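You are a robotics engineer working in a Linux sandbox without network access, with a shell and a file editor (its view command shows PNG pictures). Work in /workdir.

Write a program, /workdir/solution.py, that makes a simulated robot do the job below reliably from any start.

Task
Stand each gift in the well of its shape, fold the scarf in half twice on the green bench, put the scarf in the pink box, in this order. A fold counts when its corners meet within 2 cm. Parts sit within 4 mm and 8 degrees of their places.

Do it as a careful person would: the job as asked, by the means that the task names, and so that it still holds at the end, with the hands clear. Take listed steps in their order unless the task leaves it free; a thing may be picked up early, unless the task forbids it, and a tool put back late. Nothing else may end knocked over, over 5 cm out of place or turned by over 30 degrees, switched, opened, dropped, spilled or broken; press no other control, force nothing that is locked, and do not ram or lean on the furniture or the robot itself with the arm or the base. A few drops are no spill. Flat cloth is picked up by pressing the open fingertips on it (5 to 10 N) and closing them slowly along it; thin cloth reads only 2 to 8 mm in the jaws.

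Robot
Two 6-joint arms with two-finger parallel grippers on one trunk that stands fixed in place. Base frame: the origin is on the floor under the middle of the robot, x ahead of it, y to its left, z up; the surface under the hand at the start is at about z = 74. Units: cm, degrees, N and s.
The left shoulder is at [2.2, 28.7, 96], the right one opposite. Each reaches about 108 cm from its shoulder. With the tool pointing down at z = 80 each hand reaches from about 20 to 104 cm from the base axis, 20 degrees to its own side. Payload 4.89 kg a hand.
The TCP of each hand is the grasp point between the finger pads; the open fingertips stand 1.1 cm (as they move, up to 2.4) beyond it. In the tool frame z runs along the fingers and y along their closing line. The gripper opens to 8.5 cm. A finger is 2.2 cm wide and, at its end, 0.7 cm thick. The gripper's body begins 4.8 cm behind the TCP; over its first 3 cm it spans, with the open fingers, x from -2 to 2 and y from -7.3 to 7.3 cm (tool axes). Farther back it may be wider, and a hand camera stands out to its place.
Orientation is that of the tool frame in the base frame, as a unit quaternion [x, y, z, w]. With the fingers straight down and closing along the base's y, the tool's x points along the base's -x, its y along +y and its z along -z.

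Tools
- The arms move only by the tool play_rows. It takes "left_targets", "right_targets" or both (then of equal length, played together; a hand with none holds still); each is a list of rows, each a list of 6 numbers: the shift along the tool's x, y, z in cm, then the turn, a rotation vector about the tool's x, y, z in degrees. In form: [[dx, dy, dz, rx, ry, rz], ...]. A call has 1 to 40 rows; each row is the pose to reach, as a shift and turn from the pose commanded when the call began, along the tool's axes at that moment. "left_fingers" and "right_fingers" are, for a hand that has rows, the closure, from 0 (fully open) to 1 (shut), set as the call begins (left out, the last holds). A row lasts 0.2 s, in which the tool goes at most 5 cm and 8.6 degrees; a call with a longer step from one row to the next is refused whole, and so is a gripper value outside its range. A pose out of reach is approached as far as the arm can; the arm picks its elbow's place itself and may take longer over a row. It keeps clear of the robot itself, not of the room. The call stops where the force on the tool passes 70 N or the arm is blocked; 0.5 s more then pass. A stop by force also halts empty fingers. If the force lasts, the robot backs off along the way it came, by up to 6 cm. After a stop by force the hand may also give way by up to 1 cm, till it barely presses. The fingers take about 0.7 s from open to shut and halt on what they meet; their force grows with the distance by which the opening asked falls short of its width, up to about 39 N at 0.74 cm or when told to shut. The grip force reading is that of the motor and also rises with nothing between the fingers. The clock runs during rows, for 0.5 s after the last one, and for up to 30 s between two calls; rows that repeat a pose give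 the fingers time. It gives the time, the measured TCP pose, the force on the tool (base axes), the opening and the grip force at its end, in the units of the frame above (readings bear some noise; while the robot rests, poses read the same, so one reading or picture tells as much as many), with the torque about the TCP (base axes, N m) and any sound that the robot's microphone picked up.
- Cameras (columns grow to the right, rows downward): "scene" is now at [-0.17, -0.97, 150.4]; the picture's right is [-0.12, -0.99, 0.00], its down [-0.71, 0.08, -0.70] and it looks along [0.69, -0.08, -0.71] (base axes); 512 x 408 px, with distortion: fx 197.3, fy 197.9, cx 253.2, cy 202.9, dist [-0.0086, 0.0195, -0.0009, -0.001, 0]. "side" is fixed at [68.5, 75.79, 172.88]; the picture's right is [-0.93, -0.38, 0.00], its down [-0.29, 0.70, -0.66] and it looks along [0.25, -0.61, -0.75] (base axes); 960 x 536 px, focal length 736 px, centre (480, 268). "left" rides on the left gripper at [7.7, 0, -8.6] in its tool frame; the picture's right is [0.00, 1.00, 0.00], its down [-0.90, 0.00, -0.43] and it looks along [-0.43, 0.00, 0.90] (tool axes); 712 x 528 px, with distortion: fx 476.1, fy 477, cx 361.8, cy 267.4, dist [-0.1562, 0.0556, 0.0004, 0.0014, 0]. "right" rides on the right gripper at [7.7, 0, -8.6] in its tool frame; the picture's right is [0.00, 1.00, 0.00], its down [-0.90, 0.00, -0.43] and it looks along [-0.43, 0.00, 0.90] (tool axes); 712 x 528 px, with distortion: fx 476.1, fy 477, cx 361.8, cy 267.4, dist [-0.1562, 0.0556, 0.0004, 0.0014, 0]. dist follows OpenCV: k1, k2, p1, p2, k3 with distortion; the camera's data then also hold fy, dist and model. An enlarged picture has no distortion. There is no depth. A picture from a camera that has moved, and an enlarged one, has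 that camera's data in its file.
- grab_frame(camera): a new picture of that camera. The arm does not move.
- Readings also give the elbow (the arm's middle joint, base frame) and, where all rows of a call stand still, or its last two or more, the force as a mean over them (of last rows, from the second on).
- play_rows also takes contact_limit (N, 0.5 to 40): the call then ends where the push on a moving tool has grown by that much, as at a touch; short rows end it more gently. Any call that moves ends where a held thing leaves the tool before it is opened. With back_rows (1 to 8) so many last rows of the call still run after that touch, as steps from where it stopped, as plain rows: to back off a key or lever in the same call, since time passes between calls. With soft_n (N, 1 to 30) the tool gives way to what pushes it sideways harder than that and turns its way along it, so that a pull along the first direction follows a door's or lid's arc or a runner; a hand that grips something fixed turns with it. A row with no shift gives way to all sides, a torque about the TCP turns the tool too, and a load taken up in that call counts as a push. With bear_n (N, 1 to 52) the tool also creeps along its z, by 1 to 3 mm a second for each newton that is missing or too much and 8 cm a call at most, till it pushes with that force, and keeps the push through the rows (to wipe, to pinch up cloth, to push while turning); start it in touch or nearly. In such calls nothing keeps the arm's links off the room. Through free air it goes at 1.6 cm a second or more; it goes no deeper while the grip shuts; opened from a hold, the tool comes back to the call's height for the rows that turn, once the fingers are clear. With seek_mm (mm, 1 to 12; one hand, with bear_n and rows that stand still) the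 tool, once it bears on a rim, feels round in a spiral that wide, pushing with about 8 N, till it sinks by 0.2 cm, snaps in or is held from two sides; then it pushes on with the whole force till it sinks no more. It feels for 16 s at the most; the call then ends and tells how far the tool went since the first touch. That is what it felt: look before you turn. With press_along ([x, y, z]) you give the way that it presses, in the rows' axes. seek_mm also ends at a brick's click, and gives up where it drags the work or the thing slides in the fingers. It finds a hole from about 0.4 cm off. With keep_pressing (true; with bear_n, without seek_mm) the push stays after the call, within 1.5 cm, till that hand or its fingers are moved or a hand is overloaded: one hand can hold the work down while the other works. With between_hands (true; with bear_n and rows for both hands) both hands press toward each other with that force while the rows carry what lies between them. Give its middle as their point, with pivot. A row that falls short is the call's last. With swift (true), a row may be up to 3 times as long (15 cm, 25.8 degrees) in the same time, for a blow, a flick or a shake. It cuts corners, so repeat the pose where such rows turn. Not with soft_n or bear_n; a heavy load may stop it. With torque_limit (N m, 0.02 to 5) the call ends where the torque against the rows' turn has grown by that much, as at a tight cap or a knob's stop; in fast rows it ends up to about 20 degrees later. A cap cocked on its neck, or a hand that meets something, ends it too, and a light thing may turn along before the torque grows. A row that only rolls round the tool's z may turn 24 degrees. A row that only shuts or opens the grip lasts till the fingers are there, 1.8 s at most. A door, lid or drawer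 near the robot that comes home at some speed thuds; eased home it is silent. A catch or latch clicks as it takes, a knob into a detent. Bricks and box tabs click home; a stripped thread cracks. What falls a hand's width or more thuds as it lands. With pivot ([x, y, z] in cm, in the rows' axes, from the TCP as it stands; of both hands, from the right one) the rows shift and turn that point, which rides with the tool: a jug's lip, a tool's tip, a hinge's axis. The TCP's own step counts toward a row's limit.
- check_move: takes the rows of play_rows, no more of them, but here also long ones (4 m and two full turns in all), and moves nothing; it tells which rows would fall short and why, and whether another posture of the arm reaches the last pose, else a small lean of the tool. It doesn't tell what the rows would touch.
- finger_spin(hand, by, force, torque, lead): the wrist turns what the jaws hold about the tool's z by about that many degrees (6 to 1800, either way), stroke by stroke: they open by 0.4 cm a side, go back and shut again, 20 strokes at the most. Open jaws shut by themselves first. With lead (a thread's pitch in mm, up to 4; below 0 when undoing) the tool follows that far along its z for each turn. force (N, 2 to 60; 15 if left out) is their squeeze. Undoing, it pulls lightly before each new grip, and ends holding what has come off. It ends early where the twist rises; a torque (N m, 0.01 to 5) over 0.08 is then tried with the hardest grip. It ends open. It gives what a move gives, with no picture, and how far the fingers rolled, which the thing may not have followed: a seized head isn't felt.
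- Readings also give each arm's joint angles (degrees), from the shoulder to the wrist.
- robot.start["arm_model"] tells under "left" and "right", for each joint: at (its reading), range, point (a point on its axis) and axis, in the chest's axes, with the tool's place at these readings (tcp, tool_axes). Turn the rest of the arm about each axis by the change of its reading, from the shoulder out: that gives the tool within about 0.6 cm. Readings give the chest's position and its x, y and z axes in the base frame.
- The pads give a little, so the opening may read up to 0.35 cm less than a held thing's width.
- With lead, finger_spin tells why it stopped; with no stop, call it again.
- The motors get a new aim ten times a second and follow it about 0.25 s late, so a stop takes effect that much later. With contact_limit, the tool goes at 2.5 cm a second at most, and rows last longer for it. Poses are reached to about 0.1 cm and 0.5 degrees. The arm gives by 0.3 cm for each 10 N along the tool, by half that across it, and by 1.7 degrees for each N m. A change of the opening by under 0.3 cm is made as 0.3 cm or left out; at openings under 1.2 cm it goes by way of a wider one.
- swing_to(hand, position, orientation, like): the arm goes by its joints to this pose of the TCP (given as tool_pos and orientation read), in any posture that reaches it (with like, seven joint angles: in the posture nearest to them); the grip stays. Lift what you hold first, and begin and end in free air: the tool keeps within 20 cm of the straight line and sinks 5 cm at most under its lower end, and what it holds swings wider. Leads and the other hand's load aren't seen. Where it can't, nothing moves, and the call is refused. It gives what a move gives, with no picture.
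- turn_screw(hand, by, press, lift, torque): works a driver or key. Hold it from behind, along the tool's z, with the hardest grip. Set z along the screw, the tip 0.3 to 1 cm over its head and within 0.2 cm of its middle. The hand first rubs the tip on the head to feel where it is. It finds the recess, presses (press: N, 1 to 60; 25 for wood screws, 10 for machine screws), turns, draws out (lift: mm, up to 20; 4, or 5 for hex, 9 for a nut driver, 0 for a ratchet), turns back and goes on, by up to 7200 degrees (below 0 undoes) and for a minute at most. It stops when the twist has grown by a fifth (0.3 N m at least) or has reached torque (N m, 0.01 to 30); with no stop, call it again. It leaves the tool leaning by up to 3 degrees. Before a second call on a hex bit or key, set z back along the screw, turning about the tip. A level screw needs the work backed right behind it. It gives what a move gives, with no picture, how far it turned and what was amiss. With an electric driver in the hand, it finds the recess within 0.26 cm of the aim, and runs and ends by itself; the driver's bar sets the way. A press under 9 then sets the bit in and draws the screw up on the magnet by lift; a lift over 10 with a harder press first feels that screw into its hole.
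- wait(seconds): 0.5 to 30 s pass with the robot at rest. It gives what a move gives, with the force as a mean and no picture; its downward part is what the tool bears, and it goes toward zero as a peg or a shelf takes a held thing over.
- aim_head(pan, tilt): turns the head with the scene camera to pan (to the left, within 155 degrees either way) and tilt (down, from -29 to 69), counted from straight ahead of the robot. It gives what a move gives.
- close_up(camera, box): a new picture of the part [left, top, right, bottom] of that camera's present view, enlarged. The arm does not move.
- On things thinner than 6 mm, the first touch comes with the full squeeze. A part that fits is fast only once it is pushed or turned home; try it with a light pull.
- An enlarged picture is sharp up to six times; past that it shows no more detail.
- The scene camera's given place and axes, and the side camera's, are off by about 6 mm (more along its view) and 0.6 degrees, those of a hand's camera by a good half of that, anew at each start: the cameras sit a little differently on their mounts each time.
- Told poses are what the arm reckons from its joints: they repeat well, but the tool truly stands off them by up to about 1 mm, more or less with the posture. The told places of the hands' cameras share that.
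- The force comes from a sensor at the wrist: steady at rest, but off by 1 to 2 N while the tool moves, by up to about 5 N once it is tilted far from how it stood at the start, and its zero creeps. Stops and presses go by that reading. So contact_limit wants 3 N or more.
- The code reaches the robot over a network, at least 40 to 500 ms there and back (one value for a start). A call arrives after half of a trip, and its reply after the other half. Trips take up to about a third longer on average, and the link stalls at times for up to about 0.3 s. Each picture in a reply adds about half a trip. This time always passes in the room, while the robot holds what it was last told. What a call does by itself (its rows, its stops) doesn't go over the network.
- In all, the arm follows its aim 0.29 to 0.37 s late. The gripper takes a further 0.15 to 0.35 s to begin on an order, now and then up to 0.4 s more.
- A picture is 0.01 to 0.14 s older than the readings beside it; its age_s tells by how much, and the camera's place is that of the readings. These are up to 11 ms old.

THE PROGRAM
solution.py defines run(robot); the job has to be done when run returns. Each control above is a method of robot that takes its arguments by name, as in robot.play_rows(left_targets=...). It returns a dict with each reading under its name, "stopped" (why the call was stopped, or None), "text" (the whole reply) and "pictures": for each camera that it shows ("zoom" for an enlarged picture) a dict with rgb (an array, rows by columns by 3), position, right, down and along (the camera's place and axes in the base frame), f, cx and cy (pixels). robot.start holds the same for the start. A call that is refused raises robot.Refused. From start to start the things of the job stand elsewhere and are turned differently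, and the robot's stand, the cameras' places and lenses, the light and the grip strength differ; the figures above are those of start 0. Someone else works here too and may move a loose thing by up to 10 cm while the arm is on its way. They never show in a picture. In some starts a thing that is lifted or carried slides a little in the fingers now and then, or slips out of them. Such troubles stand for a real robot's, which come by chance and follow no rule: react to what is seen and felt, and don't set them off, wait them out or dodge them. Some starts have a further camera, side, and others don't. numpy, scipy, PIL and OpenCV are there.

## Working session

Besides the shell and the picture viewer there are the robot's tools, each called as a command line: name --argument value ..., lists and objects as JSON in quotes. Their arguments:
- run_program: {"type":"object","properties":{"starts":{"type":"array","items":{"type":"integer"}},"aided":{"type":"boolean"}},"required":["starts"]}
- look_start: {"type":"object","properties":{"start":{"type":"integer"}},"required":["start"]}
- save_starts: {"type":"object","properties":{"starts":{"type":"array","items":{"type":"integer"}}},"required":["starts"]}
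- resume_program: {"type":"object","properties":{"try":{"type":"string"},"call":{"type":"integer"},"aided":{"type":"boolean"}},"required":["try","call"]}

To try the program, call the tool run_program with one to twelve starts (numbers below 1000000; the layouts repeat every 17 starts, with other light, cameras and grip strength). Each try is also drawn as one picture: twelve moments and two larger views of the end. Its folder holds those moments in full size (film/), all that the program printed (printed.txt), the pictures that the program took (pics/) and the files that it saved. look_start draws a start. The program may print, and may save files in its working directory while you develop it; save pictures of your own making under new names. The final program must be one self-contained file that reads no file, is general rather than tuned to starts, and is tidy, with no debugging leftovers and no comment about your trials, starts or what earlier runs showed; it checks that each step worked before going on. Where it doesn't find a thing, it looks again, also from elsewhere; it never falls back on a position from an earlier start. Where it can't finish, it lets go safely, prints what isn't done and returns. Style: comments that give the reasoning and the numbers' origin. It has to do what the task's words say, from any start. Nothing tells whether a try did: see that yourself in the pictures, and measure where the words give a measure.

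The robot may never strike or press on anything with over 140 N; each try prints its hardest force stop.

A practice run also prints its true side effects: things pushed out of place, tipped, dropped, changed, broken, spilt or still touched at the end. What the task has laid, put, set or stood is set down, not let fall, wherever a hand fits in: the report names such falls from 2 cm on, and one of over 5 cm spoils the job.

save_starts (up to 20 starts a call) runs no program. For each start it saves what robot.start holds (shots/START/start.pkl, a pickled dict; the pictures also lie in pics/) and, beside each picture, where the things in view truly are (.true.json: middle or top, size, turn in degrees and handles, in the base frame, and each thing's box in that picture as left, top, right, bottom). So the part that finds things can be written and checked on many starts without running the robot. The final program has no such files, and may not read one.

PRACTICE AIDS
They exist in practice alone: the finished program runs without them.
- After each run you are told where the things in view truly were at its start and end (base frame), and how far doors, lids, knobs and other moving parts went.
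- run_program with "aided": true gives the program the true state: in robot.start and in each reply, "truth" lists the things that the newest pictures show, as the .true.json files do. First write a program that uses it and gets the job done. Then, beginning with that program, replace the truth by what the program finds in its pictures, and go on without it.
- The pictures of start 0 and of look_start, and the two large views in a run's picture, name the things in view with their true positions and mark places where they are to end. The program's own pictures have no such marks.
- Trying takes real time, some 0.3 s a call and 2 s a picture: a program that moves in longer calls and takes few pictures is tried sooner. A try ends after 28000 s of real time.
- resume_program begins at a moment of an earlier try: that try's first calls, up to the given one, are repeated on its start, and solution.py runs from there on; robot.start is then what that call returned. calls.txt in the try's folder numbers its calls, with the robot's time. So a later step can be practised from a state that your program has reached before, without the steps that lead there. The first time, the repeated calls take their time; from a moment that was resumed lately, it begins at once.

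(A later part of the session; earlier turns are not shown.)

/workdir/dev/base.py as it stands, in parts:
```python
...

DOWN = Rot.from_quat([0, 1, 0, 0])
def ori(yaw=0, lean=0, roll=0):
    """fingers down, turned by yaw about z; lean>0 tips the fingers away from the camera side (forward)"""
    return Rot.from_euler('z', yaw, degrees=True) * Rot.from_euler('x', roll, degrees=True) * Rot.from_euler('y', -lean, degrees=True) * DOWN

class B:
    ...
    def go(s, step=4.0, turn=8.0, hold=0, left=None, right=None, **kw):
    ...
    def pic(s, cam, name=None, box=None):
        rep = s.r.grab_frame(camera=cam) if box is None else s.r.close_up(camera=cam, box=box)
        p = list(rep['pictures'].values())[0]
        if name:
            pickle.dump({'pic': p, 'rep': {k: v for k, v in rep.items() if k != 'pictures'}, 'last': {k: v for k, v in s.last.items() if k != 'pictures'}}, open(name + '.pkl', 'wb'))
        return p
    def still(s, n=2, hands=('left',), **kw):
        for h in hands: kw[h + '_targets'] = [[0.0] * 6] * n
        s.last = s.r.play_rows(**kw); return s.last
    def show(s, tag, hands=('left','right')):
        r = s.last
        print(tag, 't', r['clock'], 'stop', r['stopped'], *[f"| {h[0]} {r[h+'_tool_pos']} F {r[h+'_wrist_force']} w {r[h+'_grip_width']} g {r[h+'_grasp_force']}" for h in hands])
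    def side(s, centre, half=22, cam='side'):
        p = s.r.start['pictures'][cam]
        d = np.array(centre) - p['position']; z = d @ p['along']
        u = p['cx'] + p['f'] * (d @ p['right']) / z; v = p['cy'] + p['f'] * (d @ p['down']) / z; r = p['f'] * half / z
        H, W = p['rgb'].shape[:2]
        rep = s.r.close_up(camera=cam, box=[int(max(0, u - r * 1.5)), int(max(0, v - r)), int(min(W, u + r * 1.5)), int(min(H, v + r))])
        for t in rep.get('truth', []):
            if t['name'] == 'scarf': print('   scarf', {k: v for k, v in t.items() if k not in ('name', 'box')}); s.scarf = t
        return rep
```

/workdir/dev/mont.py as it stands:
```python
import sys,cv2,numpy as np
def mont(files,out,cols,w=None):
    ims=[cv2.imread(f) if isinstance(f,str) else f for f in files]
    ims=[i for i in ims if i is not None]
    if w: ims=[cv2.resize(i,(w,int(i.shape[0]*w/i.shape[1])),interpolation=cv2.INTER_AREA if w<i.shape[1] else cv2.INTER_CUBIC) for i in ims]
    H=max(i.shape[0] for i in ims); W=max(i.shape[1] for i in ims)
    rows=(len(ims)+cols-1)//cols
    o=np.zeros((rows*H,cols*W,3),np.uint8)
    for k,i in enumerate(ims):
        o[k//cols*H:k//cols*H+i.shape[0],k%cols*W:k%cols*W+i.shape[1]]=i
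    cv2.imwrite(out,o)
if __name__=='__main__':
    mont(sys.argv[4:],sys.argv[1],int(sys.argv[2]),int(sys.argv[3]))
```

run_program --starts '[0]' --aided true

```text
start 0: the program ran to its end; ended at 72 s after 44 calls; force stops 0; side effects: none; picture: runs/003_start0/film.png
truly, at the start (base frame, cm): ring box middle [64.5, -3.8, 75.5], turned -91.0 degrees; scent bottle middle [64.9, -12.4, 76.2], turned -100.0 degrees; pill box middle [63.1, 3.1, 75.2], turned -67.0 degrees; lipstick case middle [59.0, -5.2, 77.2], turned -105.0 degrees; scarf ring middle [64.1, -19.3, 75.2], turned -83.0 degrees; brooch box middle [61.7, -44.4, 75.4], turned 164.0 degrees; locket box middle [78.8, -44.8, 75.3], turned -104.0 degrees; scarf middle [84.3, 24.1, 74.1], its own corners [[65.8, 41.1, 74.0], [66.8, 5.9, 74.0], [102.8, 6.8, 74.0], [101.8, 42.3, 74.0]], 100% lying open; green bench top [92.7, -12.5, 74.0], turned -90.0 degrees; pink box top [84.0, -12.5, 74.4], turned -90.0 degrees; pink box middle [84.0, -18.5, 75.5], turned -90.0 degrees
truly, at the end (base frame, cm): ring box middle [64.5, -3.8, 75.5], turned -91.0 degrees; scent bottle middle [64.9, -12.4, 76.2], turned -100.0 degrees; pill box middle [63.1, 3.1, 75.2], turned -67.0 degrees; lipstick case middle [59.0, -5.2, 77.2], turned -105.0 degrees; scarf ring middle [64.1, -19.3, 75.2], turned -83.0 degrees; brooch box middle [61.7, -44.4, 75.4], turned 164.0 degrees; locket box middle [78.8, -44.8, 75.3], turned -104.0 degrees; scarf middle [81.6, 24.1, 74.1], its own corners [[65.4, 38.8, 74.0], [66.3, 7.6, 74.0], [100.1, 7.2, 74.0], [97.8, 43.2, 74.0]], 89% lying open; green bench top [92.7, -12.5, 74.0], turned -90.0 degrees; pink box top [84.0, -12.5, 74.4], turned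 -90.0 degrees; folded teal t-shirt middle [78.6, 67.9, 79.2], turned -91.0 degrees; folded teal t-shirt middle [79.4, 67.3, 77.1], turned -89.0 degrees; folded teal t-shirt middle [79.2, 67.7, 75.0], turned -89.0 degrees; pink box middle [84.0, -18.5, 75.5], turned -90.0 degrees
 0.5, 0.3] w 3.82 g 0.1
close t 41.9 stop None | l [67.92, 38.64, 76.48] F [0.8, -0.6, 6.5] w 2.42 g 1.8 | r [68.81, 8.35, 76.39] F [0.2, 0.6, 0.1] w 3.82 g 0.0
close t 44.4 stop None | l [67.9, 38.65, 76.5] F [1.0, 0.1, 6.5] w 1.76 g 0.1 | r [68.81, 8.35, 76.38] F [0.0, 0.4, 0.4] w 3.82 g 0.0
close t 46.1 stop None | l [67.9, 38.65, 76.51] F [-2.0, -0.3, 9.4] w 1.01 g 1.3 | r [68.8, 8.35, 76.39] F [0.0, 0.2, 0.2] w 3.82 g 0.0
close t 48.3 stop None | l [67.88, 38.65, 76.5] F [-1.4, 0.2, 7.0] w 0.43 g 0.2 | r [68.8, 8.35, 76.39] F [0.1, 0.4, 0.2] w 3.82 g 0.0
close t 50.3 stop None | l [67.91, 38.63, 76.47] F [0.9, -0.5, 6.5] w 0.0 g 31.5 | r [68.81, 8.35, 76.38] F [-0.1, 0.3, 0.2] w 3.82 g 0.1
bear t 52.4 stop None | l [67.9, 38.63, 76.47] F [1.0, -0.4, 6.3] w 0.0 g 31.7 | r [68.84, 8.44, 76.33] F [-1.1, 0.1, 7.0] w 3.86 g 1.4
close t 54.1 stop None | l [67.9, 38.63, 76.47] F [0.8, -0.5, 6.2] w 0.0 g 31.3 | r [68.84, 8.52, 76.42] F [-1.1, 1.5, 7.2] w 3.24 g 0.8
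close t 56.1 stop None | l [67.9, 38.63, 76.47] F [0.9, -0.7, 6.2] w 0.0 g 31.4 | r [68.87, 8.53, 76.47] F [-0.3, 3.4, 7.4] w 2.61 g 2.4
close t 58.7 stop None | l [67.9, 38.63, 76.47] F [0.9, -0.9, 6.7] w 0.0 g 31.2 | r [68.83, 8.5, 76.52] F [0.1, 4.0, 6.7] w 1.72 g 1.9
close t 60.8 stop None | l [67.9, 38.62, 76.47] F [0.6, -1.1, 6.4] w 0.0 g 31.6 | r [68.88, 8.6, 76.52] F [-0.3, 3.7, 6.4] w 1.05 g 2.0
close t 62.6 stop None | l [67.89, 38.62, 76.47] F [0.8, -1.0, 6.2] w 0.0 g 31.2 | r [68.85, 8.56, 76.52] F [-0.2, 3.9, 6.1] w 0.55 g 2.1
close t 64.8 stop None | l [67.89, 38.62, 76.47] F [0.5, -1.2, 6.3] w 0.0 g 31.4 | r [68.87, 8.57, 76.49] F [-1.0, 3.5, 8.2] w 0.0 g 27.1
136.25617694854736
lift t 67.5 stop None | l [67.75, 38.6, 81.14] F [-0.1, -0.1, -0.2] w 0.0 g 31.5 | r [68.78, 8.28, 81.07] F [0.3, -0.3, -0.1] w 0.0 g 26.3
   scarf {'centre': [81.6, 24.1, 74.1], 'corners': [[66.3, 7.6, 74.0], [100.1, 7.2, 74.0], [97.8, 43.2, 74.0], [65.4, 38.8, 74.0]], 'top_z': 75.0, 'own_corners': [[65.4, 38.8, 74.0], [66.3, 7.6, 74.0], [100.1, 7.2, 74.0], [97.8, 43.2, 74.0]], 'lies_open': 0.89}
lift t 71.3 stop None | l [67.81, 38.61, 91.58] F [0.2, -0.5, -0.6] w 0.0 g 31.3 | r [68.81, 8.39, 91.51] F [-0.1, 0.4, -0.1] w 0.0 g 26.4
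   scarf {'centre': [81.6, 24.1, 74.1], 'corners': [[66.3, 7.6, 74.0], [100.1, 7.2, 74.0], [97.8, 43.2, 74.0], [65.4, 38.8, 74.0]], 'top_z': 75.0, 'own_corners': [[65.4, 38.8, 74.0], [66.3, 7.6, 74.0], [100.1, 7.2, 74.0], [97.8, 43.2, 74.0]], 'lies_open': 0.89}
152.7861669063568
```

```bash
cd /workdir; cd runs/003_start0; cut -c1-220 printed.txt | head -75; ls pics | grep png; python3 ../../dev/mont.py ../../v/a.png 4 480 $(ls pics/*.png | grep -v 000_)
```

```text
above t 2.9 stop None | r [66.0, -29.98, 77.48] F [0.0, 0.2, 0.0] w 8.5 g 0.1
touch t 5.8 stop stopped in row 11 (right hand): the force on the tool changed by as much as was asked; the commanded pose now lies on the row's line, as far along as the tool got | r [66.05, -29.96, 75.1] F [0.3, 0.4, 0
clock: 5.8
left_tool_pos: [54.23, 14.04, 103.44]
left_orientation: [0.0, 1.0, 0.0, 0.0]
left_wrist_force: [0.2, -0.1, -0.1]
left_ft_torque: [0.0, 0.02, -0.01]
left_grip_width: 8.5
left_grasp_force: 0.0
left_joint angles: [16.2, 8.5, 0.0, 96.8, 105.3, 90.0, 16.1]
left_elbow: [11.9, 39.58, 138.0]
right_tool_pos: [66.05, -29.96, 75.1]
right_orientation: [-0.002, 1.0, 0.001, 0.001]
right_wrist_force: [0.3, 0.4, 0.7]
right_ft_torque: [-0.04, 0.01, 0.02]
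right_grip_width: 8.5
right_grasp_force: 0.1
right_joint angles: [-1.3, 36.8, 0.0, 104.9, 141.8, 89.9, -1.6]
right_elbow: [31.39, -41.91, 130.01]
right joints allow a turn about the tool's z of: [170.0, -170.0]
chest position: [0.01, 0.01, 96.01]
chest axes: [[1.0, 0.0, 0.0], [0.0, 1.0, 0.0], [0.0, 0.0, 1.0]]
head pan, tilt: [-6.6, 45.6]
stopped in row 11 (right hand): the force on the tool changed by as much as was asked; the commanded pose now lies on the row's line, as far along as the tool got
above t 7.6 stop None | r [65.94, -30.07, 77.53] F [-0.3, -0.1, -0.5] w 6.44 g 0.0
touch t 10.0 stop stopped in row 8 (right hand): the force on the tool changed by as much as was asked; the commanded pose now lies on the row's line, as far along as the tool got | r [65.97, -29.96, 75.8] F [-0.1, -0.7,
above t 11.8 stop None | r [66.05, -30.05, 77.5] F [-0.2, 0.1, -0.2] w 4.25 g 0.0
touch t 13.9 stop stopped in row 7 (right hand): the force on the tool changed by as much as was asked; the commanded pose now lies on the row's line, as far along as the tool got | r [66.01, -30.06, 76.22] F [0.4, 0.4, 
above t 15.7 stop None | r [65.96, -29.94, 77.53] F [0.1, 0.0, -0.8] w 3.04 g 0.1
touch t 17.8 stop stopped in row 6 (right hand): the force on the tool changed by as much as was asked; the commanded pose now lies on the row's line, as far along as the tool got | r [66.01, -29.96, 76.37] F [0.1, -0.1,
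above t 19.6 stop None | r [65.98, -30.06, 77.46] F [-0.1, 0.1, -0.3] w 1.72 g 0.1
touch t 21.6 stop stopped in row 6 (right hand): the force on the tool changed by as much as was asked; the commanded pose now lies on the row's line, as far along as the tool got | r [66.0, -29.96, 76.42] F [0.5, -0.1, 
above t 23.4 stop None | r [65.95, -30.05, 77.51] F [-0.2, 0.5, -0.3] w 0.43 g 0.1
touch t 25.3 stop stopped in row 6 (right hand): the force on the tool changed by as much as was asked; the commanded pose now lies on the row's line, as far along as the tool got | r [65.99, -30.04, 76.44] F [0.0, 0.3, 
24.303168296813965
touch t 33.4 stop stopped in row 6 (left hand): the force on the tool changed by as much as was asked; the commanded pose now lies on the row's line, as far along as the tool got | l [67.82, 38.65, 76.37] F [-0.1, -0.1, 
touch t 35.5 stop stopped in row 6 (right hand): the force on the tool changed by as much as was asked; the commanded pose now lies on the row's line, as far along as the tool got | l [67.82, 38.65, 76.37] F [-0.2, -0.2,
   scarf {'centre': [84.3, 24.1, 74.1], 'corners': [[66.8, 5.9, 74.0], [102.8, 6.8, 74.0], [101.8, 42.3, 74.0], [65.8, 41.1, 74.0]], 'top_z': 75.5, 'own_corners': [[65.8, 41.1, 74.0], [66.8, 5.9, 74.0], [102.8, 6.8, 74.0
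bear t 38.0 stop None | l [67.83, 38.65, 76.35] F [-2.3, 0.1, 7.6] w 3.78 g 0.0 | r [68.8, 8.35, 76.39] F [0.0, 0.4, 0.0] w 3.82 g 0.0
clock: 38.0
left_tool_pos: [67.83, 38.65, 76.35]
left_orientation: [0.001, 1.0, 0.0, 0.0]
left_wrist_force: [-2.3, 0.1, 7.6]
left_mean force: [-1.6, 0.01, 6.59]
left_ft_torque: [-0.07, 0.03, -0.01]
left_grip_width: 3.78
left_grasp_force: 0.0
left_joint angles: [-9.4, 36.1, 0.0, 103.5, 139.6, 90.0, -9.5]
left_elbow: [30.81, 45.41, 130.29]
right_tool_pos: [68.8, 8.35, 76.39]
right_orientation: [0.002, 1.0, 0.002, 0.002]
right_wrist_force: [0.0, 0.4, 0.0]
right_mean force: [0.06, 0.37, 0.18]
right_ft_torque: [-0.05, 0.0, 0.0]
right_grip_width: 3.82
right_grasp_force: 0.0
right_joint angles: [29.1, 55.8, 0.0, 63.7, 119.8, 90.0, 29.4]
right_elbow: [36.39, -24.31, 119.9]
left joints allow a turn about the tool's z of: [160.0, -180.0]
chest position: [-0.01, 0.0, 96.01]
chest axes: [[1.0, 0.0, 0.0002], [0.0, 1.0, 0.0001], [-0.0002, -0.0001, 1.0]]
head pan, tilt: [-6.6, 45.6]
close t 39.9 stop None | l [67.87, 38.64, 76.42] F [0.9, -0.5, 6.6] w 3.16 g 1.4 | r [68.81, 8.35, 76.39] F [0.1, 0.5, 0.3] w 3.82 g 0.1
close t 41.9 stop None | l [67.92, 38.64, 76.48] F [0.8, -0.6, 6.5] w 2.42 g 1.8 | r [68.81, 8.35, 76.39] F [0.2, 0.6, 0.1] w 3.82 g 0.0
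close t 44.4 stop None | l [67.9, 38.65, 76.5] F [1.0, 0.1, 6.5] w 1.76 g 0.1 | r [68.81, 8.35, 76.38] F [0.0, 0.4, 0.4] w 3.82 g 0.0
close t 46.1 stop None | l [67.9, 38.65, 76.51] F [-2.0, -0.3, 9.4] w 1.01 g 1.3 | r [68.8, 8.35, 76.39] F [0.0, 0.2, 0.2] w 3.82 g 0.0
close t 48.3 stop None | l [67.88, 38.65, 76.5] F [-1.4, 0.2, 7.0] w 0.43 g 0.2 | r [68.8, 8.35, 76.39] F [0.1, 0.4, 0.2] w 3.82 g 0.0
close t 50.3 stop None | l [67.91, 38.63, 76.47] F [0.9, -0.5, 6.5] w 0.0 g 31.5 | r [68.81, 8.35, 76.38] F [-0.1, 0.3, 0.2] w 3.82 g 0.1
bear t 52.4 stop None | l [67.9, 38.63, 76.47] F [1.0, -0.4, 6.3] w 0.0 g 31.7 | r [68.84, 8.44, 76.33] F [-1.1, 0.1, 7.0] w 3.86 g 1.4
close t 54.1 stop None | l [67.9, 38.63, 76.47] F [0.8, -0.5, 6.2] w 0.0 g 31.3 | r [68.84, 8.52, 76.42] F [-1.1, 1.5, 7.2] w 3.24 g 0.8
close t 56.1 stop None | l [67.9, 38.63, 76.47] F [0.9, -0.7, 6.2] w 0.0 g 31.4 | r [68.87, 8.53, 76.47] F [-0.3, 3.4, 7.4] w 2.61 g 2.4
close t 58.7 stop None | l [67.9, 38.63, 76.47] F [0.9, -0.9, 6.7] w 0.0 g 31.2 | r [68.83, 8.5, 76.52] F [0.1, 4.0, 6.7] w 1.72 g 1.9
close t 60.8 stop None | l [67.9, 38.62, 76.47] F [0.6, -1.1, 6.4] w 0.0 g 31.6 | r [68.88, 8.6, 76.52] F [-0.3, 3.7, 6.4] w 1.05 g 2.0
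close t 62.6 stop None | l [67.89, 38.62, 76.47] F [0.8, -1.0, 6.2] w 0.0 g 31.2 | r [68.85, 8.56, 76.52] F [-0.2, 3.9, 6.1] w 0.55 g 2.1
close t 64.8 stop None | l [67.89, 38.62, 76.47] F [0.5, -1.2, 6.3] w 0.0 g 31.4 | r [68.87, 8.57, 76.49] F [-1.0, 3.5, 8.2] w 0.0 g 27.1
000_left.png
000_right.png
000_scene.png
000_side.png
024_left.png
025_zoom.png
030_left.png
033_left.png
037_left.png
047_right.png
050_left.png
051_right.png
052_zoom.png
054_left.png
055_zoom.png
```

View /workdir/v/a.png

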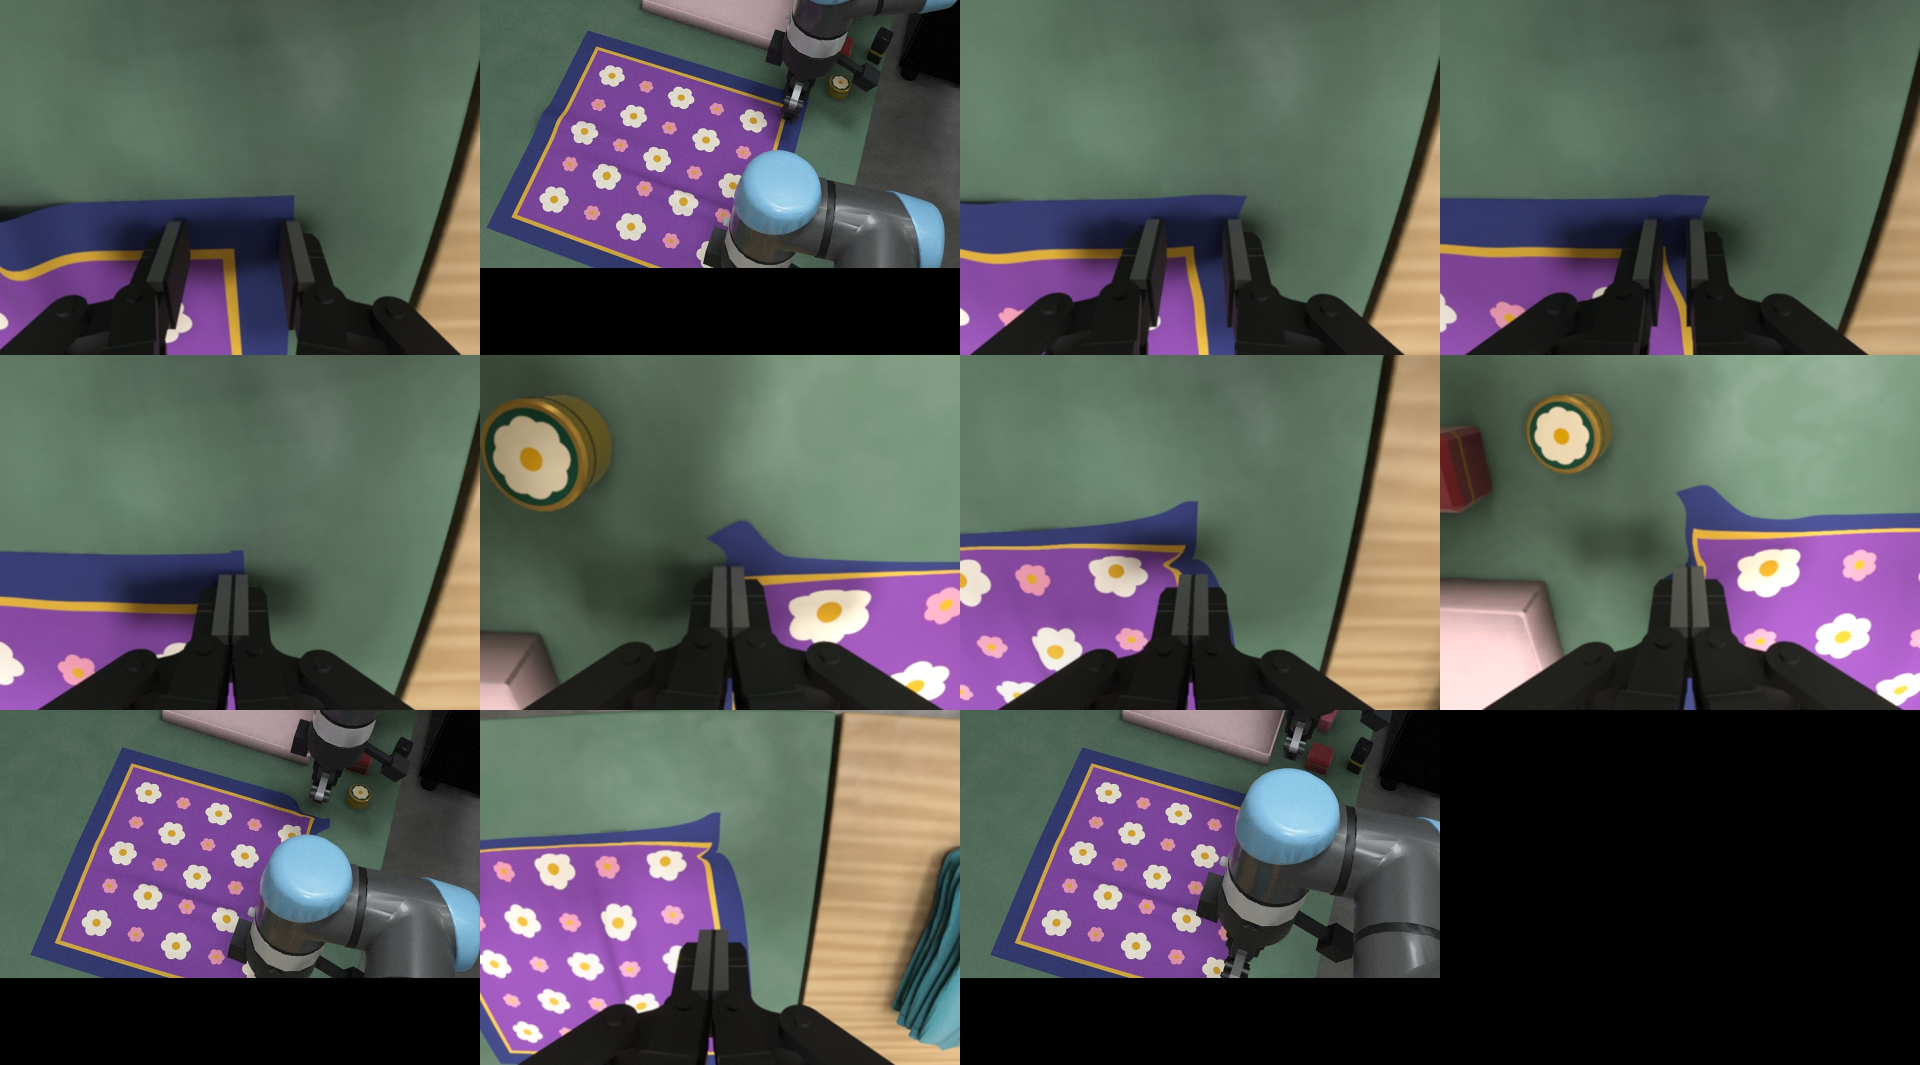

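```bash
cd /workdir; cat > dev/e3.py <<'E'
import os
def tip(w): return np.interp(w,[0,1.72,3.04,4.25,6.44,8.5],[2.44,2.42,2.37,2.22,1.8,1.1])
def pinch(b,h,xy,yaw,w0,force,stepw,pics=True):
    P=np.array([xy[0],xy[1],74+tip(w0)+1.0])
    b.go(**{h:(P+[0,0,7],ori(yaw),1-w0/8.5)})
    b.go(**{h:(P,ori(yaw))})
    b.go(**{h:(P-[0,0,2],ori(yaw))},step=0.3,contact_limit=3); b.show('touch',(h,))
    b.still(2,(h,),bear_n=force); b.show('bear',(h,))
    ws=list(np.arange(w0-stepw,1.0,-stepw))+[0]
    for i,w in enumerate(ws):
        b.still(2,(h,),bear_n=force,**{h+'_fingers':1-w/8.5}); b.show('close',(h,))
        if pics and i==len(ws)//2: b.pic(h)
    b.pic(h)
    return P
def run(robot):
    b = B(robot); print(os.getcwd())
    key=[round(robot.start['pictures']['left']['f'],1)]
    print(key, [t for t in robot.start['truth'] if t['name']=='scarf'][0])
    import re
    m=re.search(r'start(\d+)',os.getcwd()); k=int(m.group(1))//17 if m else 0
    c=np.array([t for t in robot.start['truth'] if t['name']=='scarf'][0]['own_corners'])[:,:2]
    c=c[np.argsort(c[:,0])][:2]; c=c[np.argsort(c[:,1])]; NR,NL=c
    V=[(NL+[2.5,-5],0,8.5,7,1.0),(NL+[2.5,-4],0,6.0,7,0.8),(NL+[5,-3],90,8.5,7,1.0),(NL+[1,-3],90,7,7,1.0),(NL+[3,-3],-45,8.5,7,1.0),(NL+[3.5,-3.5],45,7,7,1.0)][k]
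    t=time.time()
    P=pinch(b,'left',*V)
    b.go(left=(P+[0,0,5],ori(V[1])),step=1); b.show('lift')
    b.pic('left'); b.side([75,24,76])
    b.go(left=(P+[0,0,14],ori(V[1])),step=1.5); b.show('lift')
    b.side([75,24,76])
    print(time.time()-t)
E
cat dev/base.py dev/e3.py > solution.py
```

```text
(no output)
```

run_program --starts '[0,17]' --aided true

```text
start 0: the program ran to its end; ended at 29 s after 19 calls; force stops 0; side effects: scarf is still touched; picture: runs/004_start0/film.png
truly, at the start (base frame, cm): ring box middle [64.5, -3.8, 75.5], turned -91.0 degrees; scent bottle middle [64.9, -12.4, 76.2], turned -100.0 degrees; pill box middle [63.1, 3.1, 75.2], turned -67.0 degrees; lipstick case middle [59.0, -5.2, 77.2], turned -105.0 degrees; scarf ring middle [64.1, -19.3, 75.2], turned -83.0 degrees; brooch box middle [61.7, -44.4, 75.4], turned 164.0 degrees; locket box middle [78.8, -44.8, 75.3], turned -104.0 degrees; scarf middle [84.3, 24.1, 74.1], its own corners [[65.8, 41.1, 74.0], [66.8, 5.9, 74.0], [102.8, 6.8, 74.0], [101.8, 42.3, 74.0]], 100% lying open; green bench top [92.7, -12.5, 74.0], turned -90.0 degrees; pink box top [84.0, -12.5, 74.4], turned -90.0 degrees; pink box middle [84.0, -18.5, 75.5], turned -90.0 degrees
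truly, at the end (base frame, cm): ring box middle [64.5, -3.8, 75.5], turned -91.0 degrees; scent bottle middle [64.9, -12.4, 76.2], turned -100.0 degrees; pill box middle [63.1, 3.1, 75.2], turned -67.0 degrees; lipstick case middle [59.0, -5.2, 77.2], turned -105.0 degrees; scarf ring middle [64.1, -19.3, 75.2], turned -83.0 degrees; brooch box middle [61.7, -44.4, 75.4], turned 164.0 degrees; locket box middle [78.8, -44.8, 75.3], turned -104.0 degrees; scarf middle [79.7, 28.7, 77.8], its own corners [[65.9, 37.1, 86.7], [59.9, 17.9, 74.0], [95.1, 10.3, 74.0], [92.3, 45.1, 74.0]], 73% lying open; green bench top [92.7, -12.5, 74.0], turned -90.0 degrees; pink box top [84.0, -12.5, 74.4], turned -90.0 degrees; folded teal t-shirt middle [78.6, 67.9, 79.2], turned -91.0 degrees; folded teal t-shirt middle [79.4, 67.3, 77.1], turned -89.0 degrees; folded teal t-shirt middle [79.2, 67.7, 75.0], turned -89.0 degrees; pink box middle [84.0, -18.5, 75.5], turned -90.0 degrees
/workdir/runs/004_start0
[476.1] {'name': 'scarf', 'centre': [84.3, 24.1, 74.1], 'corners': [[66.8, 5.9, 74.0], [102.8, 6.8, 74.0], [101.8, 42.3, 74.0], [65.8, 41.1, 74.0]], 'top_z': 75.5, 'own_corners': [[65.8, 41.1, 74.0], [66.8, 5.9, 74.0], [102.8, 6.8, 74.0], [101.8, 42.3, 74.0]], 'lies_open': 1.0}
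touch t 6.0 stop stopped in row 5 (left hand): the force on the tool changed by as much as was asked; the commanded pose now lies on the row's line, as far along as the tool got | l [68.34, 36.04, 75.15] F [-0.2, -0.1, 1.1] w 8.5 g 0.3
bear t 7.4 stop None | l [68.33, 36.04, 75.14] F [0.1, -0.4, 8.8] w 8.54 g 0.5
close t 9.3 stop None | l [68.43, 36.06, 75.49] F [0.4, -0.5, 8.5] w 7.64 g 4.8
close t 11.3 stop None | l [68.42, 36.1, 75.83] F [1.9, -0.6, 7.5] w 6.51 g 3.7
close t 13.1 stop None | l [68.42, 36.1, 76.07] F [2.3, -0.9, 7.3] w 5.62 g 2.6
close t 14.9 stop None | l [68.46, 36.1, 76.26] F [1.2, -0.3, 6.9] w 4.45 g 2.6
close t 16.6 stop None | l [68.42, 36.1, 76.39] F [0.6, -0.7, 8.1] w 3.51 g 2.1
close t 18.9 stop None | l [68.43, 36.1, 76.48] F [-0.1, 0.3, 8.3] w 2.26 g 1.2
close t 20.5 stop None | l [68.42, 36.11, 76.52] F [0.4, -0.1, 6.2] w 1.33 g 1.4
close t 22.4 stop None | l [68.39, 36.11, 76.49] F [0.2, 1.9, 8.0] w 0.16 g 39.2
lift t 24.8 stop None | l [68.22, 36.1, 80.73] F [0.1, -0.3, -0.7] w 0.16 g 38.6 | r [59.62, -22.01, 102.0] F [0.0, 0.2, -0.1] w 8.5 g 0.1
   scarf {'centre': [82.2, 26.4, 74.9], 'corners': [[99.0, 8.0, 74.0], [99.3, 43.9, 74.0], [65.9, 36.9, 77.1], [63.2, 11.3, 74.0]], 'top_z': 80.5, 'own_corners': [[65.9, 36.9, 77.1], [63.2, 11.3, 74.0], [99.0, 8.0, 74.0], [99.3, 43.9, 74.0]], 'lies_open': 0.89}
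lift t 28.2 stop None | l [68.24, 36.11, 90.15] F [0.1, 0.3, -0.3] w 0.16 g 39.0 | r [59.62, -22.01, 102.0] F [0.0, 0.2, 0.0] w 8.5 g 0.1
   scarf {'centre': [79.7, 28.7, 77.8], 'corners': [[95.1, 10.3, 74.0], [92.3, 45.1, 74.0], [65.9, 37.1, 86.6], [59.9, 17.7, 74.0]], 'top_z': 89.8, 'own_corners': [[65.9, 37.1, 86.6], [59.9, 17.7, 74.0], [95.1, 10.3, 74.0], [92.3, 45.1, 74.0]], 'lies_open': 0.73}
95.41034030914307

start 17: the program ran to its end; ended at 31 s after 18 calls; force stops 0; side effects: none; picture: runs/004_start17/film.png
truly, at the start (base frame, cm): ring box middle [64.5, -3.8, 75.5], turned -91.0 degrees; scent bottle middle [64.9, -12.4, 76.2], turned -100.0 degrees; pill box middle [63.1, 3.1, 75.2], turned -67.0 degrees; lipstick case middle [59.0, -5.2, 77.2], turned -105.0 degrees; scarf ring middle [64.1, -19.3, 75.2], turned -83.0 degrees; brooch box middle [61.7, -44.4, 75.4], turned 164.0 degrees; locket box middle [78.8, -44.8, 75.3], turned -104.0 degrees; scarf middle [84.3, 24.1, 74.1], its own corners [[65.8, 41.1, 74.0], [66.8, 5.9, 74.0], [102.8, 6.8, 74.0], [101.8, 42.3, 74.0]], 100% lying open; green bench top [92.7, -12.5, 74.0], turned -90.0 degrees; pink box top [84.0, -12.5, 74.4], turned -90.0 degrees; pink box middle [84.0, -18.5, 75.5], turned -90.0 degrees
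truly, at the end (base frame, cm): ring box middle [64.5, -3.8, 75.5], turned -91.0 degrees; scent bottle middle [64.9, -12.4, 76.2], turned -100.0 degrees; pill box middle [63.1, 3.1, 75.2], turned -67.0 degrees; lipstick case middle [59.0, -5.2, 77.2], turned -105.0 degrees; scarf ring middle [64.1, -19.3, 75.2], turned -83.0 degrees; brooch box middle [61.7, -44.4, 75.4], turned 164.0 degrees; locket box middle [78.8, -44.8, 75.3], turned -104.0 degrees; scarf middle [83.3, 25.3, 74.1], its own corners [[66.1, 38.5, 74.0], [65.1, 8.2, 74.0], [101.1, 7.4, 74.0], [100.6, 43.4, 74.0]], 96% lying open; green bench top [92.7, -12.5, 74.0], turned -90.0 degrees; pink box top [84.0, -12.5, 74.4], turned -90.0 degrees; folded teal t-shirt middle [78.6, 67.9, 79.2], turned -91.0 degrees; folded teal t-shirt middle [79.4, 67.3, 77.1], turned -89.0 degrees; folded teal t-shirt middle [79.2, 67.7, 75.0], turned -89.0 degrees; pink box middle [84.0, -18.5, 75.5], turned -90.0 degrees
/workdir/runs/004_start17
[476.1] {'name': 'scarf', 'centre': [84.3, 24.1, 74.1], 'corners': [[66.8, 5.9, 74.0], [102.8, 6.8, 74.0], [101.8, 42.3, 74.0], [65.8, 41.1, 74.0]], 'top_z': 75.5, 'own_corners': [[65.8, 41.1, 74.0], [66.8, 5.9, 74.0], [102.8, 6.8, 74.0], [101.8, 42.3, 74.0]], 'lies_open': 1.0}
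touch t 5.3 stop stopped in row 5 (left hand): the force on the tool changed by as much as was asked; the commanded pose now lies on the row's line, as far along as the tool got | l [68.29, 37.05, 76.04] F [-0.6, -0.2, 1.1] w 6.05 g 0.3
bear t 6.6 stop None | l [68.29, 37.04, 76.02] F [-2.2, -0.1, 7.0] w 6.05 g 1.2
close t 8.2 stop None | l [68.35, 37.05, 76.22] F [0.8, -0.4, 6.5] w 5.12 g 2.1
close t 9.8 stop None | l [68.34, 37.1, 76.36] F [1.1, -0.8, 6.8] w 4.19 g 2.0
close t 11.4 stop None | l [68.35, 37.08, 76.46] F [0.8, -0.2, 6.8] w 3.44 g 1.7
close t 12.8 stop None | l [68.35, 37.07, 76.54] F [-1.8, 0.4, 7.5] w 2.48 g 1.8
close t 18.9 stop None | l [68.38, 37.07, 76.57] F [0.5, -0.6, 6.8] w 1.89 g 0.1
close t 20.5 stop None | l [68.34, 37.07, 76.58] F [-0.1, -0.4, 7.0] w 0.96 g 1.2
close t 26.5 stop None | l [68.36, 37.06, 76.55] F [0.8, -0.9, 7.1] w 0.0 g 0.9
lift t 27.8 stop stopped in row 3 (left hand): the held thing left the tool; the commanded pose is now the measured one | l [68.25, 37.06, 78.72] F [0.1, 0.0, 0.5] w 0.0 g 0.1 | r [51.89, -21.09, 100.04] F [-0.2, 0.3, -0.1] w 8.51 g 0.1
   scarf {'centre': [83.3, 25.3, 74.1], 'corners': [[65.1, 8.2, 74.0], [101.1, 7.4, 74.0], [100.6, 43.4, 74.0], [66.1, 38.5, 74.0]], 'top_z': 75.7, 'own_corners': [[66.1, 38.5, 74.0], [65.1, 8.2, 74.0], [101.1, 7.4, 74.0], [100.6, 43.4, 74.0]], 'lies_open': 0.96}
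lift t 30.8 stop None | l [68.32, 37.15, 90.85] F [-0.1, 0.3, 0.0] w 0.0 g 0.0 | r [51.9, -21.09, 100.04] F [0.0, 0.2, -0.2] w 8.51 g 0.1
   scarf {'centre': [83.3, 25.3, 74.1], 'corners': [[65.1, 8.2, 74.0], [101.1, 7.4, 74.0], [100.6, 43.4, 74.0], [66.1, 38.5, 74.0]], 'top_z': 75.7, 'own_corners': [[66.1, 38.5, 74.0], [65.1, 8.2, 74.0], [101.1, 7.4, 74.0], [100.6, 43.4, 74.0]], 'lies_open': 0.96}
90.7052960395813
```

```bash
cd /workdir; for d in runs/00[45]_*; do echo $d; cut -c1-250 $d/printed.txt; done
```

```text
runs/004_start0
/workdir/runs/004_start0
[476.1] {'name': 'scarf', 'centre': [84.3, 24.1, 74.1], 'corners': [[66.8, 5.9, 74.0], [102.8, 6.8, 74.0], [101.8, 42.3, 74.0], [65.8, 41.1, 74.0]], 'top_z': 75.5, 'own_corners': [[65.8, 41.1, 74.0], [66.8, 5.9, 74.0], [102.8, 6.8, 74.0], [101.8, 42.
touch t 6.0 stop stopped in row 5 (left hand): the force on the tool changed by as much as was asked; the commanded pose now lies on the row's line, as far along as the tool got | l [68.34, 36.04, 75.15] F [-0.2, -0.1, 1.1] w 8.5 g 0.3
bear t 7.4 stop None | l [68.33, 36.04, 75.14] F [0.1, -0.4, 8.8] w 8.54 g 0.5
close t 9.3 stop None | l [68.43, 36.06, 75.49] F [0.4, -0.5, 8.5] w 7.64 g 4.8
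close t 11.3 stop None | l [68.42, 36.1, 75.83] F [1.9, -0.6, 7.5] w 6.51 g 3.7
close t 13.1 stop None | l [68.42, 36.1, 76.07] F [2.3, -0.9, 7.3] w 5.62 g 2.6
close t 14.9 stop None | l [68.46, 36.1, 76.26] F [1.2, -0.3, 6.9] w 4.45 g 2.6
close t 16.6 stop None | l [68.42, 36.1, 76.39] F [0.6, -0.7, 8.1] w 3.51 g 2.1
close t 18.9 stop None | l [68.43, 36.1, 76.48] F [-0.1, 0.3, 8.3] w 2.26 g 1.2
close t 20.5 stop None | l [68.42, 36.11, 76.52] F [0.4, -0.1, 6.2] w 1.33 g 1.4
close t 22.4 stop None | l [68.39, 36.11, 76.49] F [0.2, 1.9, 8.0] w 0.16 g 39.2
lift t 24.8 stop None | l [68.22, 36.1, 80.73] F [0.1, -0.3, -0.7] w 0.16 g 38.6 | r [59.62, -22.01, 102.0] F [0.0, 0.2, -0.1] w 8.5 g 0.1
   scarf {'centre': [82.2, 26.4, 74.9], 'corners': [[99.0, 8.0, 74.0], [99.3, 43.9, 74.0], [65.9, 36.9, 77.1], [63.2, 11.3, 74.0]], 'top_z': 80.5, 'own_corners': [[65.9, 36.9, 77.1], [63.2, 11.3, 74.0], [99.0, 8.0, 74.0], [99.3, 43.9, 74.0]], 'lies_o
lift t 28.2 stop None | l [68.24, 36.11, 90.15] F [0.1, 0.3, -0.3] w 0.16 g 39.0 | r [59.62, -22.01, 102.0] F [0.0, 0.2, 0.0] w 8.5 g 0.1
   scarf {'centre': [79.7, 28.7, 77.8], 'corners': [[95.1, 10.3, 74.0], [92.3, 45.1, 74.0], [65.9, 37.1, 86.6], [59.9, 17.7, 74.0]], 'top_z': 89.8, 'own_corners': [[65.9, 37.1, 86.6], [59.9, 17.7, 74.0], [95.1, 10.3, 74.0], [92.3, 45.1, 74.0]], 'lies
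95.41034030914307
runs/004_start17
/workdir/runs/004_start17
[476.1] {'name': 'scarf', 'centre': [84.3, 24.1, 74.1], 'corners': [[66.8, 5.9, 74.0], [102.8, 6.8, 74.0], [101.8, 42.3, 74.0], [65.8, 41.1, 74.0]], 'top_z': 75.5, 'own_corners': [[65.8, 41.1, 74.0], [66.8, 5.9, 74.0], [102.8, 6.8, 74.0], [101.8, 42.
touch t 5.3 stop stopped in row 5 (left hand): the force on the tool changed by as much as was asked; the commanded pose now lies on the row's line, as far along as the tool got | l [68.29, 37.05, 76.04] F [-0.6, -0.2, 1.1] w 6.05 g 0.3
bear t 6.6 stop None | l [68.29, 37.04, 76.02] F [-2.2, -0.1, 7.0] w 6.05 g 1.2
close t 8.2 stop None | l [68.35, 37.05, 76.22] F [0.8, -0.4, 6.5] w 5.12 g 2.1
close t 9.8 stop None | l [68.34, 37.1, 76.36] F [1.1, -0.8, 6.8] w 4.19 g 2.0
close t 11.4 stop None | l [68.35, 37.08, 76.46] F [0.8, -0.2, 6.8] w 3.44 g 1.7
close t 12.8 stop None | l [68.35, 37.07, 76.54] F [-1.8, 0.4, 7.5] w 2.48 g 1.8
close t 18.9 stop None | l [68.38, 37.07, 76.57] F [0.5, -0.6, 6.8] w 1.89 g 0.1
close t 20.5 stop None | l [68.34, 37.07, 76.58] F [-0.1, -0.4, 7.0] w 0.96 g 1.2
close t 26.5 stop None | l [68.36, 37.06, 76.55] F [0.8, -0.9, 7.1] w 0.0 g 0.9
lift t 27.8 stop stopped in row 3 (left hand): the held thing left the tool; the commanded pose is now the measured one | l [68.25, 37.06, 78.72] F [0.1, 0.0, 0.5] w 0.0 g 0.1 | r [51.89, -21.09, 100.04] F [-0.2, 0.3, -0.1] w 8.51 g 0.1
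   scarf {'centre': [83.3, 25.3, 74.1], 'corners': [[65.1, 8.2, 74.0], [101.1, 7.4, 74.0], [100.6, 43.4, 74.0], [66.1, 38.5, 74.0]], 'top_z': 75.7, 'own_corners': [[66.1, 38.5, 74.0], [65.1, 8.2, 74.0], [101.1, 7.4, 74.0], [100.6, 43.4, 74.0]], 'lies
lift t 30.8 stop None | l [68.32, 37.15, 90.85] F [-0.1, 0.3, 0.0] w 0.0 g 0.0 | r [51.9, -21.09, 100.04] F [0.0, 0.2, -0.2] w 8.51 g 0.1
   scarf {'centre': [83.3, 25.3, 74.1], 'corners': [[65.1, 8.2, 74.0], [101.1, 7.4, 74.0], [100.6, 43.4, 74.0], [66.1, 38.5, 74.0]], 'top_z': 75.7, 'own_corners': [[66.1, 38.5, 74.0], [65.1, 8.2, 74.0], [101.1, 7.4, 74.0], [100.6, 43.4, 74.0]], 'lies
90.7052960395813
```

```bash
cd /workdir; python3 dev/mont.py v/a.png 5 400 $(ls runs/004_start0/pics/*.png runs/004_start17/pics/*.png | grep -v 000_)
```

```text
(no output)
```

View /workdir/v/a.png

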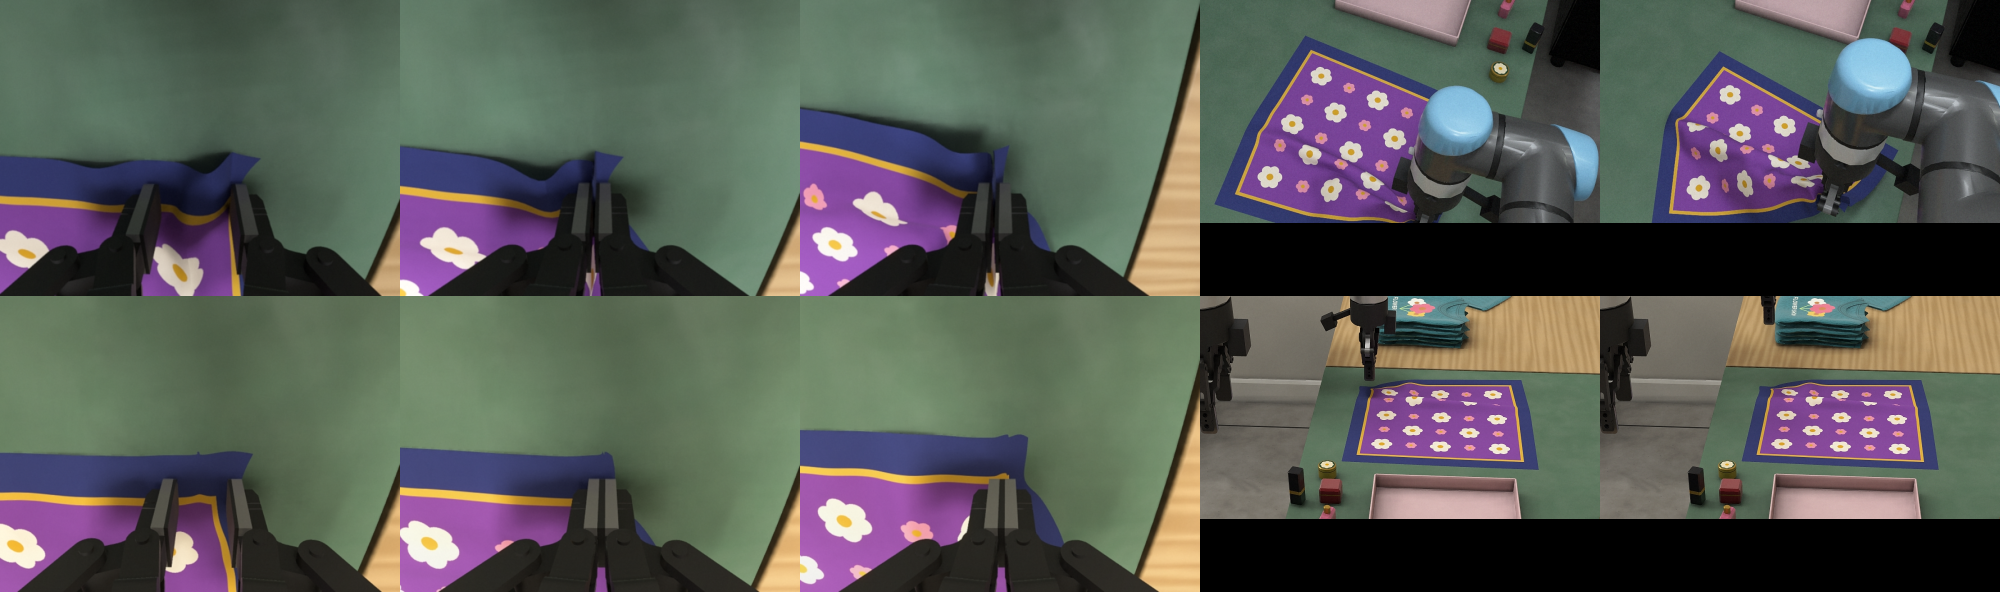

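```bash
cd /workdir; python3 - <<'E'
s=open('dev/base.py').read()
s=s.replace("DOWN = Rot","_log=open('log.txt','w')\ndef log(*a): print(*a,file=_log,flush=True)\nDOWN = Rot",1)
s=s.replace("print(tag, 't', r['clock'], 'stop', r['stopped'],","log(tag, 't', r['clock'], 'stop', (r['stopped'] or '')[-70:-40],")
s=s.replace("print('   scarf', {k: v for k, v in t.items() if k not in ('name', 'box')})","log('   scarf', {k: v for k, v in t.items() if k not in ('name', 'box','corners')})")
open('dev/base.py','w').write(s)
E
cat > dev/cl.py <<'E'
import os,re
def variant(): return int(re.search(r'start(\d+)',os.getcwd()).group(1))//17
def tip(w): return np.interp(w,[0,1.72,3.04,4.25,6.44,8.5],[2.44,2.42,2.37,2.22,1.8,1.1])
def pinch(b,h,xy,yaw,w0=8.5,force=7,stepw=1.0,pics=True,z=74):
    P=np.array([xy[0],xy[1],z+tip(w0)+1.0])
    b.go(**{h:(P+[0,0,7],ori(yaw),1-w0/8.5)})
    b.go(**{h:(P,ori(yaw))})
    b.go(**{h:(P-[0,0,2],ori(yaw))},step=0.3,contact_limit=3); b.show('touch',(h,))
    b.still(2,(h,),bear_n=force)
    ws=list(np.arange(w0-stepw,1.0,-stepw))+[0]
    for i,w in enumerate(ws):
        b.still(2,(h,),bear_n=force,**{h+'_fingers':1-w/8.5})
        if pics and i==len(ws)//2: b.pic(h)
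    b.show('close',(h,))
    if pics: b.pic(h)
    return P
def corners0(robot):
    c=np.array([t for t in robot.start['truth'] if t['name']=='scarf'][0]['own_corners'])[:,:2]
    c=c[np.argsort(c[:,0])]; n=c[:2][np.argsort(c[:2,1])]; f=c[2:][np.argsort(c[2:,1])]
    return n[0],n[1],f[0],f[1]
def watch(b,at,frm):
    """point the right hand's camera at a place"""
    d=np.array(at,float)-np.array(frm,float); yaw=np.degrees(np.arctan2(d[1],d[0])); el=np.degrees(np.arctan2(np.hypot(d[0],d[1]),-d[2]))
    R=ori(yaw,el-25.5+-8); b.go(right=(np.array(frm)-R.apply([7.7,0,-8.6]),R,0))
E
cat > dev/e3.py <<'E'
def run(robot):
    b = B(robot); k=variant()
    NR,NL,FR,FL=corners0(robot); M=(NR+NL)/2
    V=[None,None,(M+[5,0],90,8.5,7,1.0),(M+[1.5,0],90,8.5,7,1.0),(NL+[3,-3],-45,8.5,7,1.0),(M+[3,0],90,8.5,7,1.0)][k]
    watch(b,[72,24,76],[62,-18,104])
    P=pinch(b,'left',*V); b.pic('right'); b.side([75,24,76])
    b.go(left=(P+[0,0,5],ori(V[1])),step=1); b.show('lift')
    b.pic('right')
    b.go(left=(P+[4,0,12],ori(V[1])),step=1.5); b.show('lift')
    b.pic('right'); b.side([75,24,76])
E
cat dev/base.py dev/cl.py dev/e3.py > solution.py
```

```text
(no output)
```

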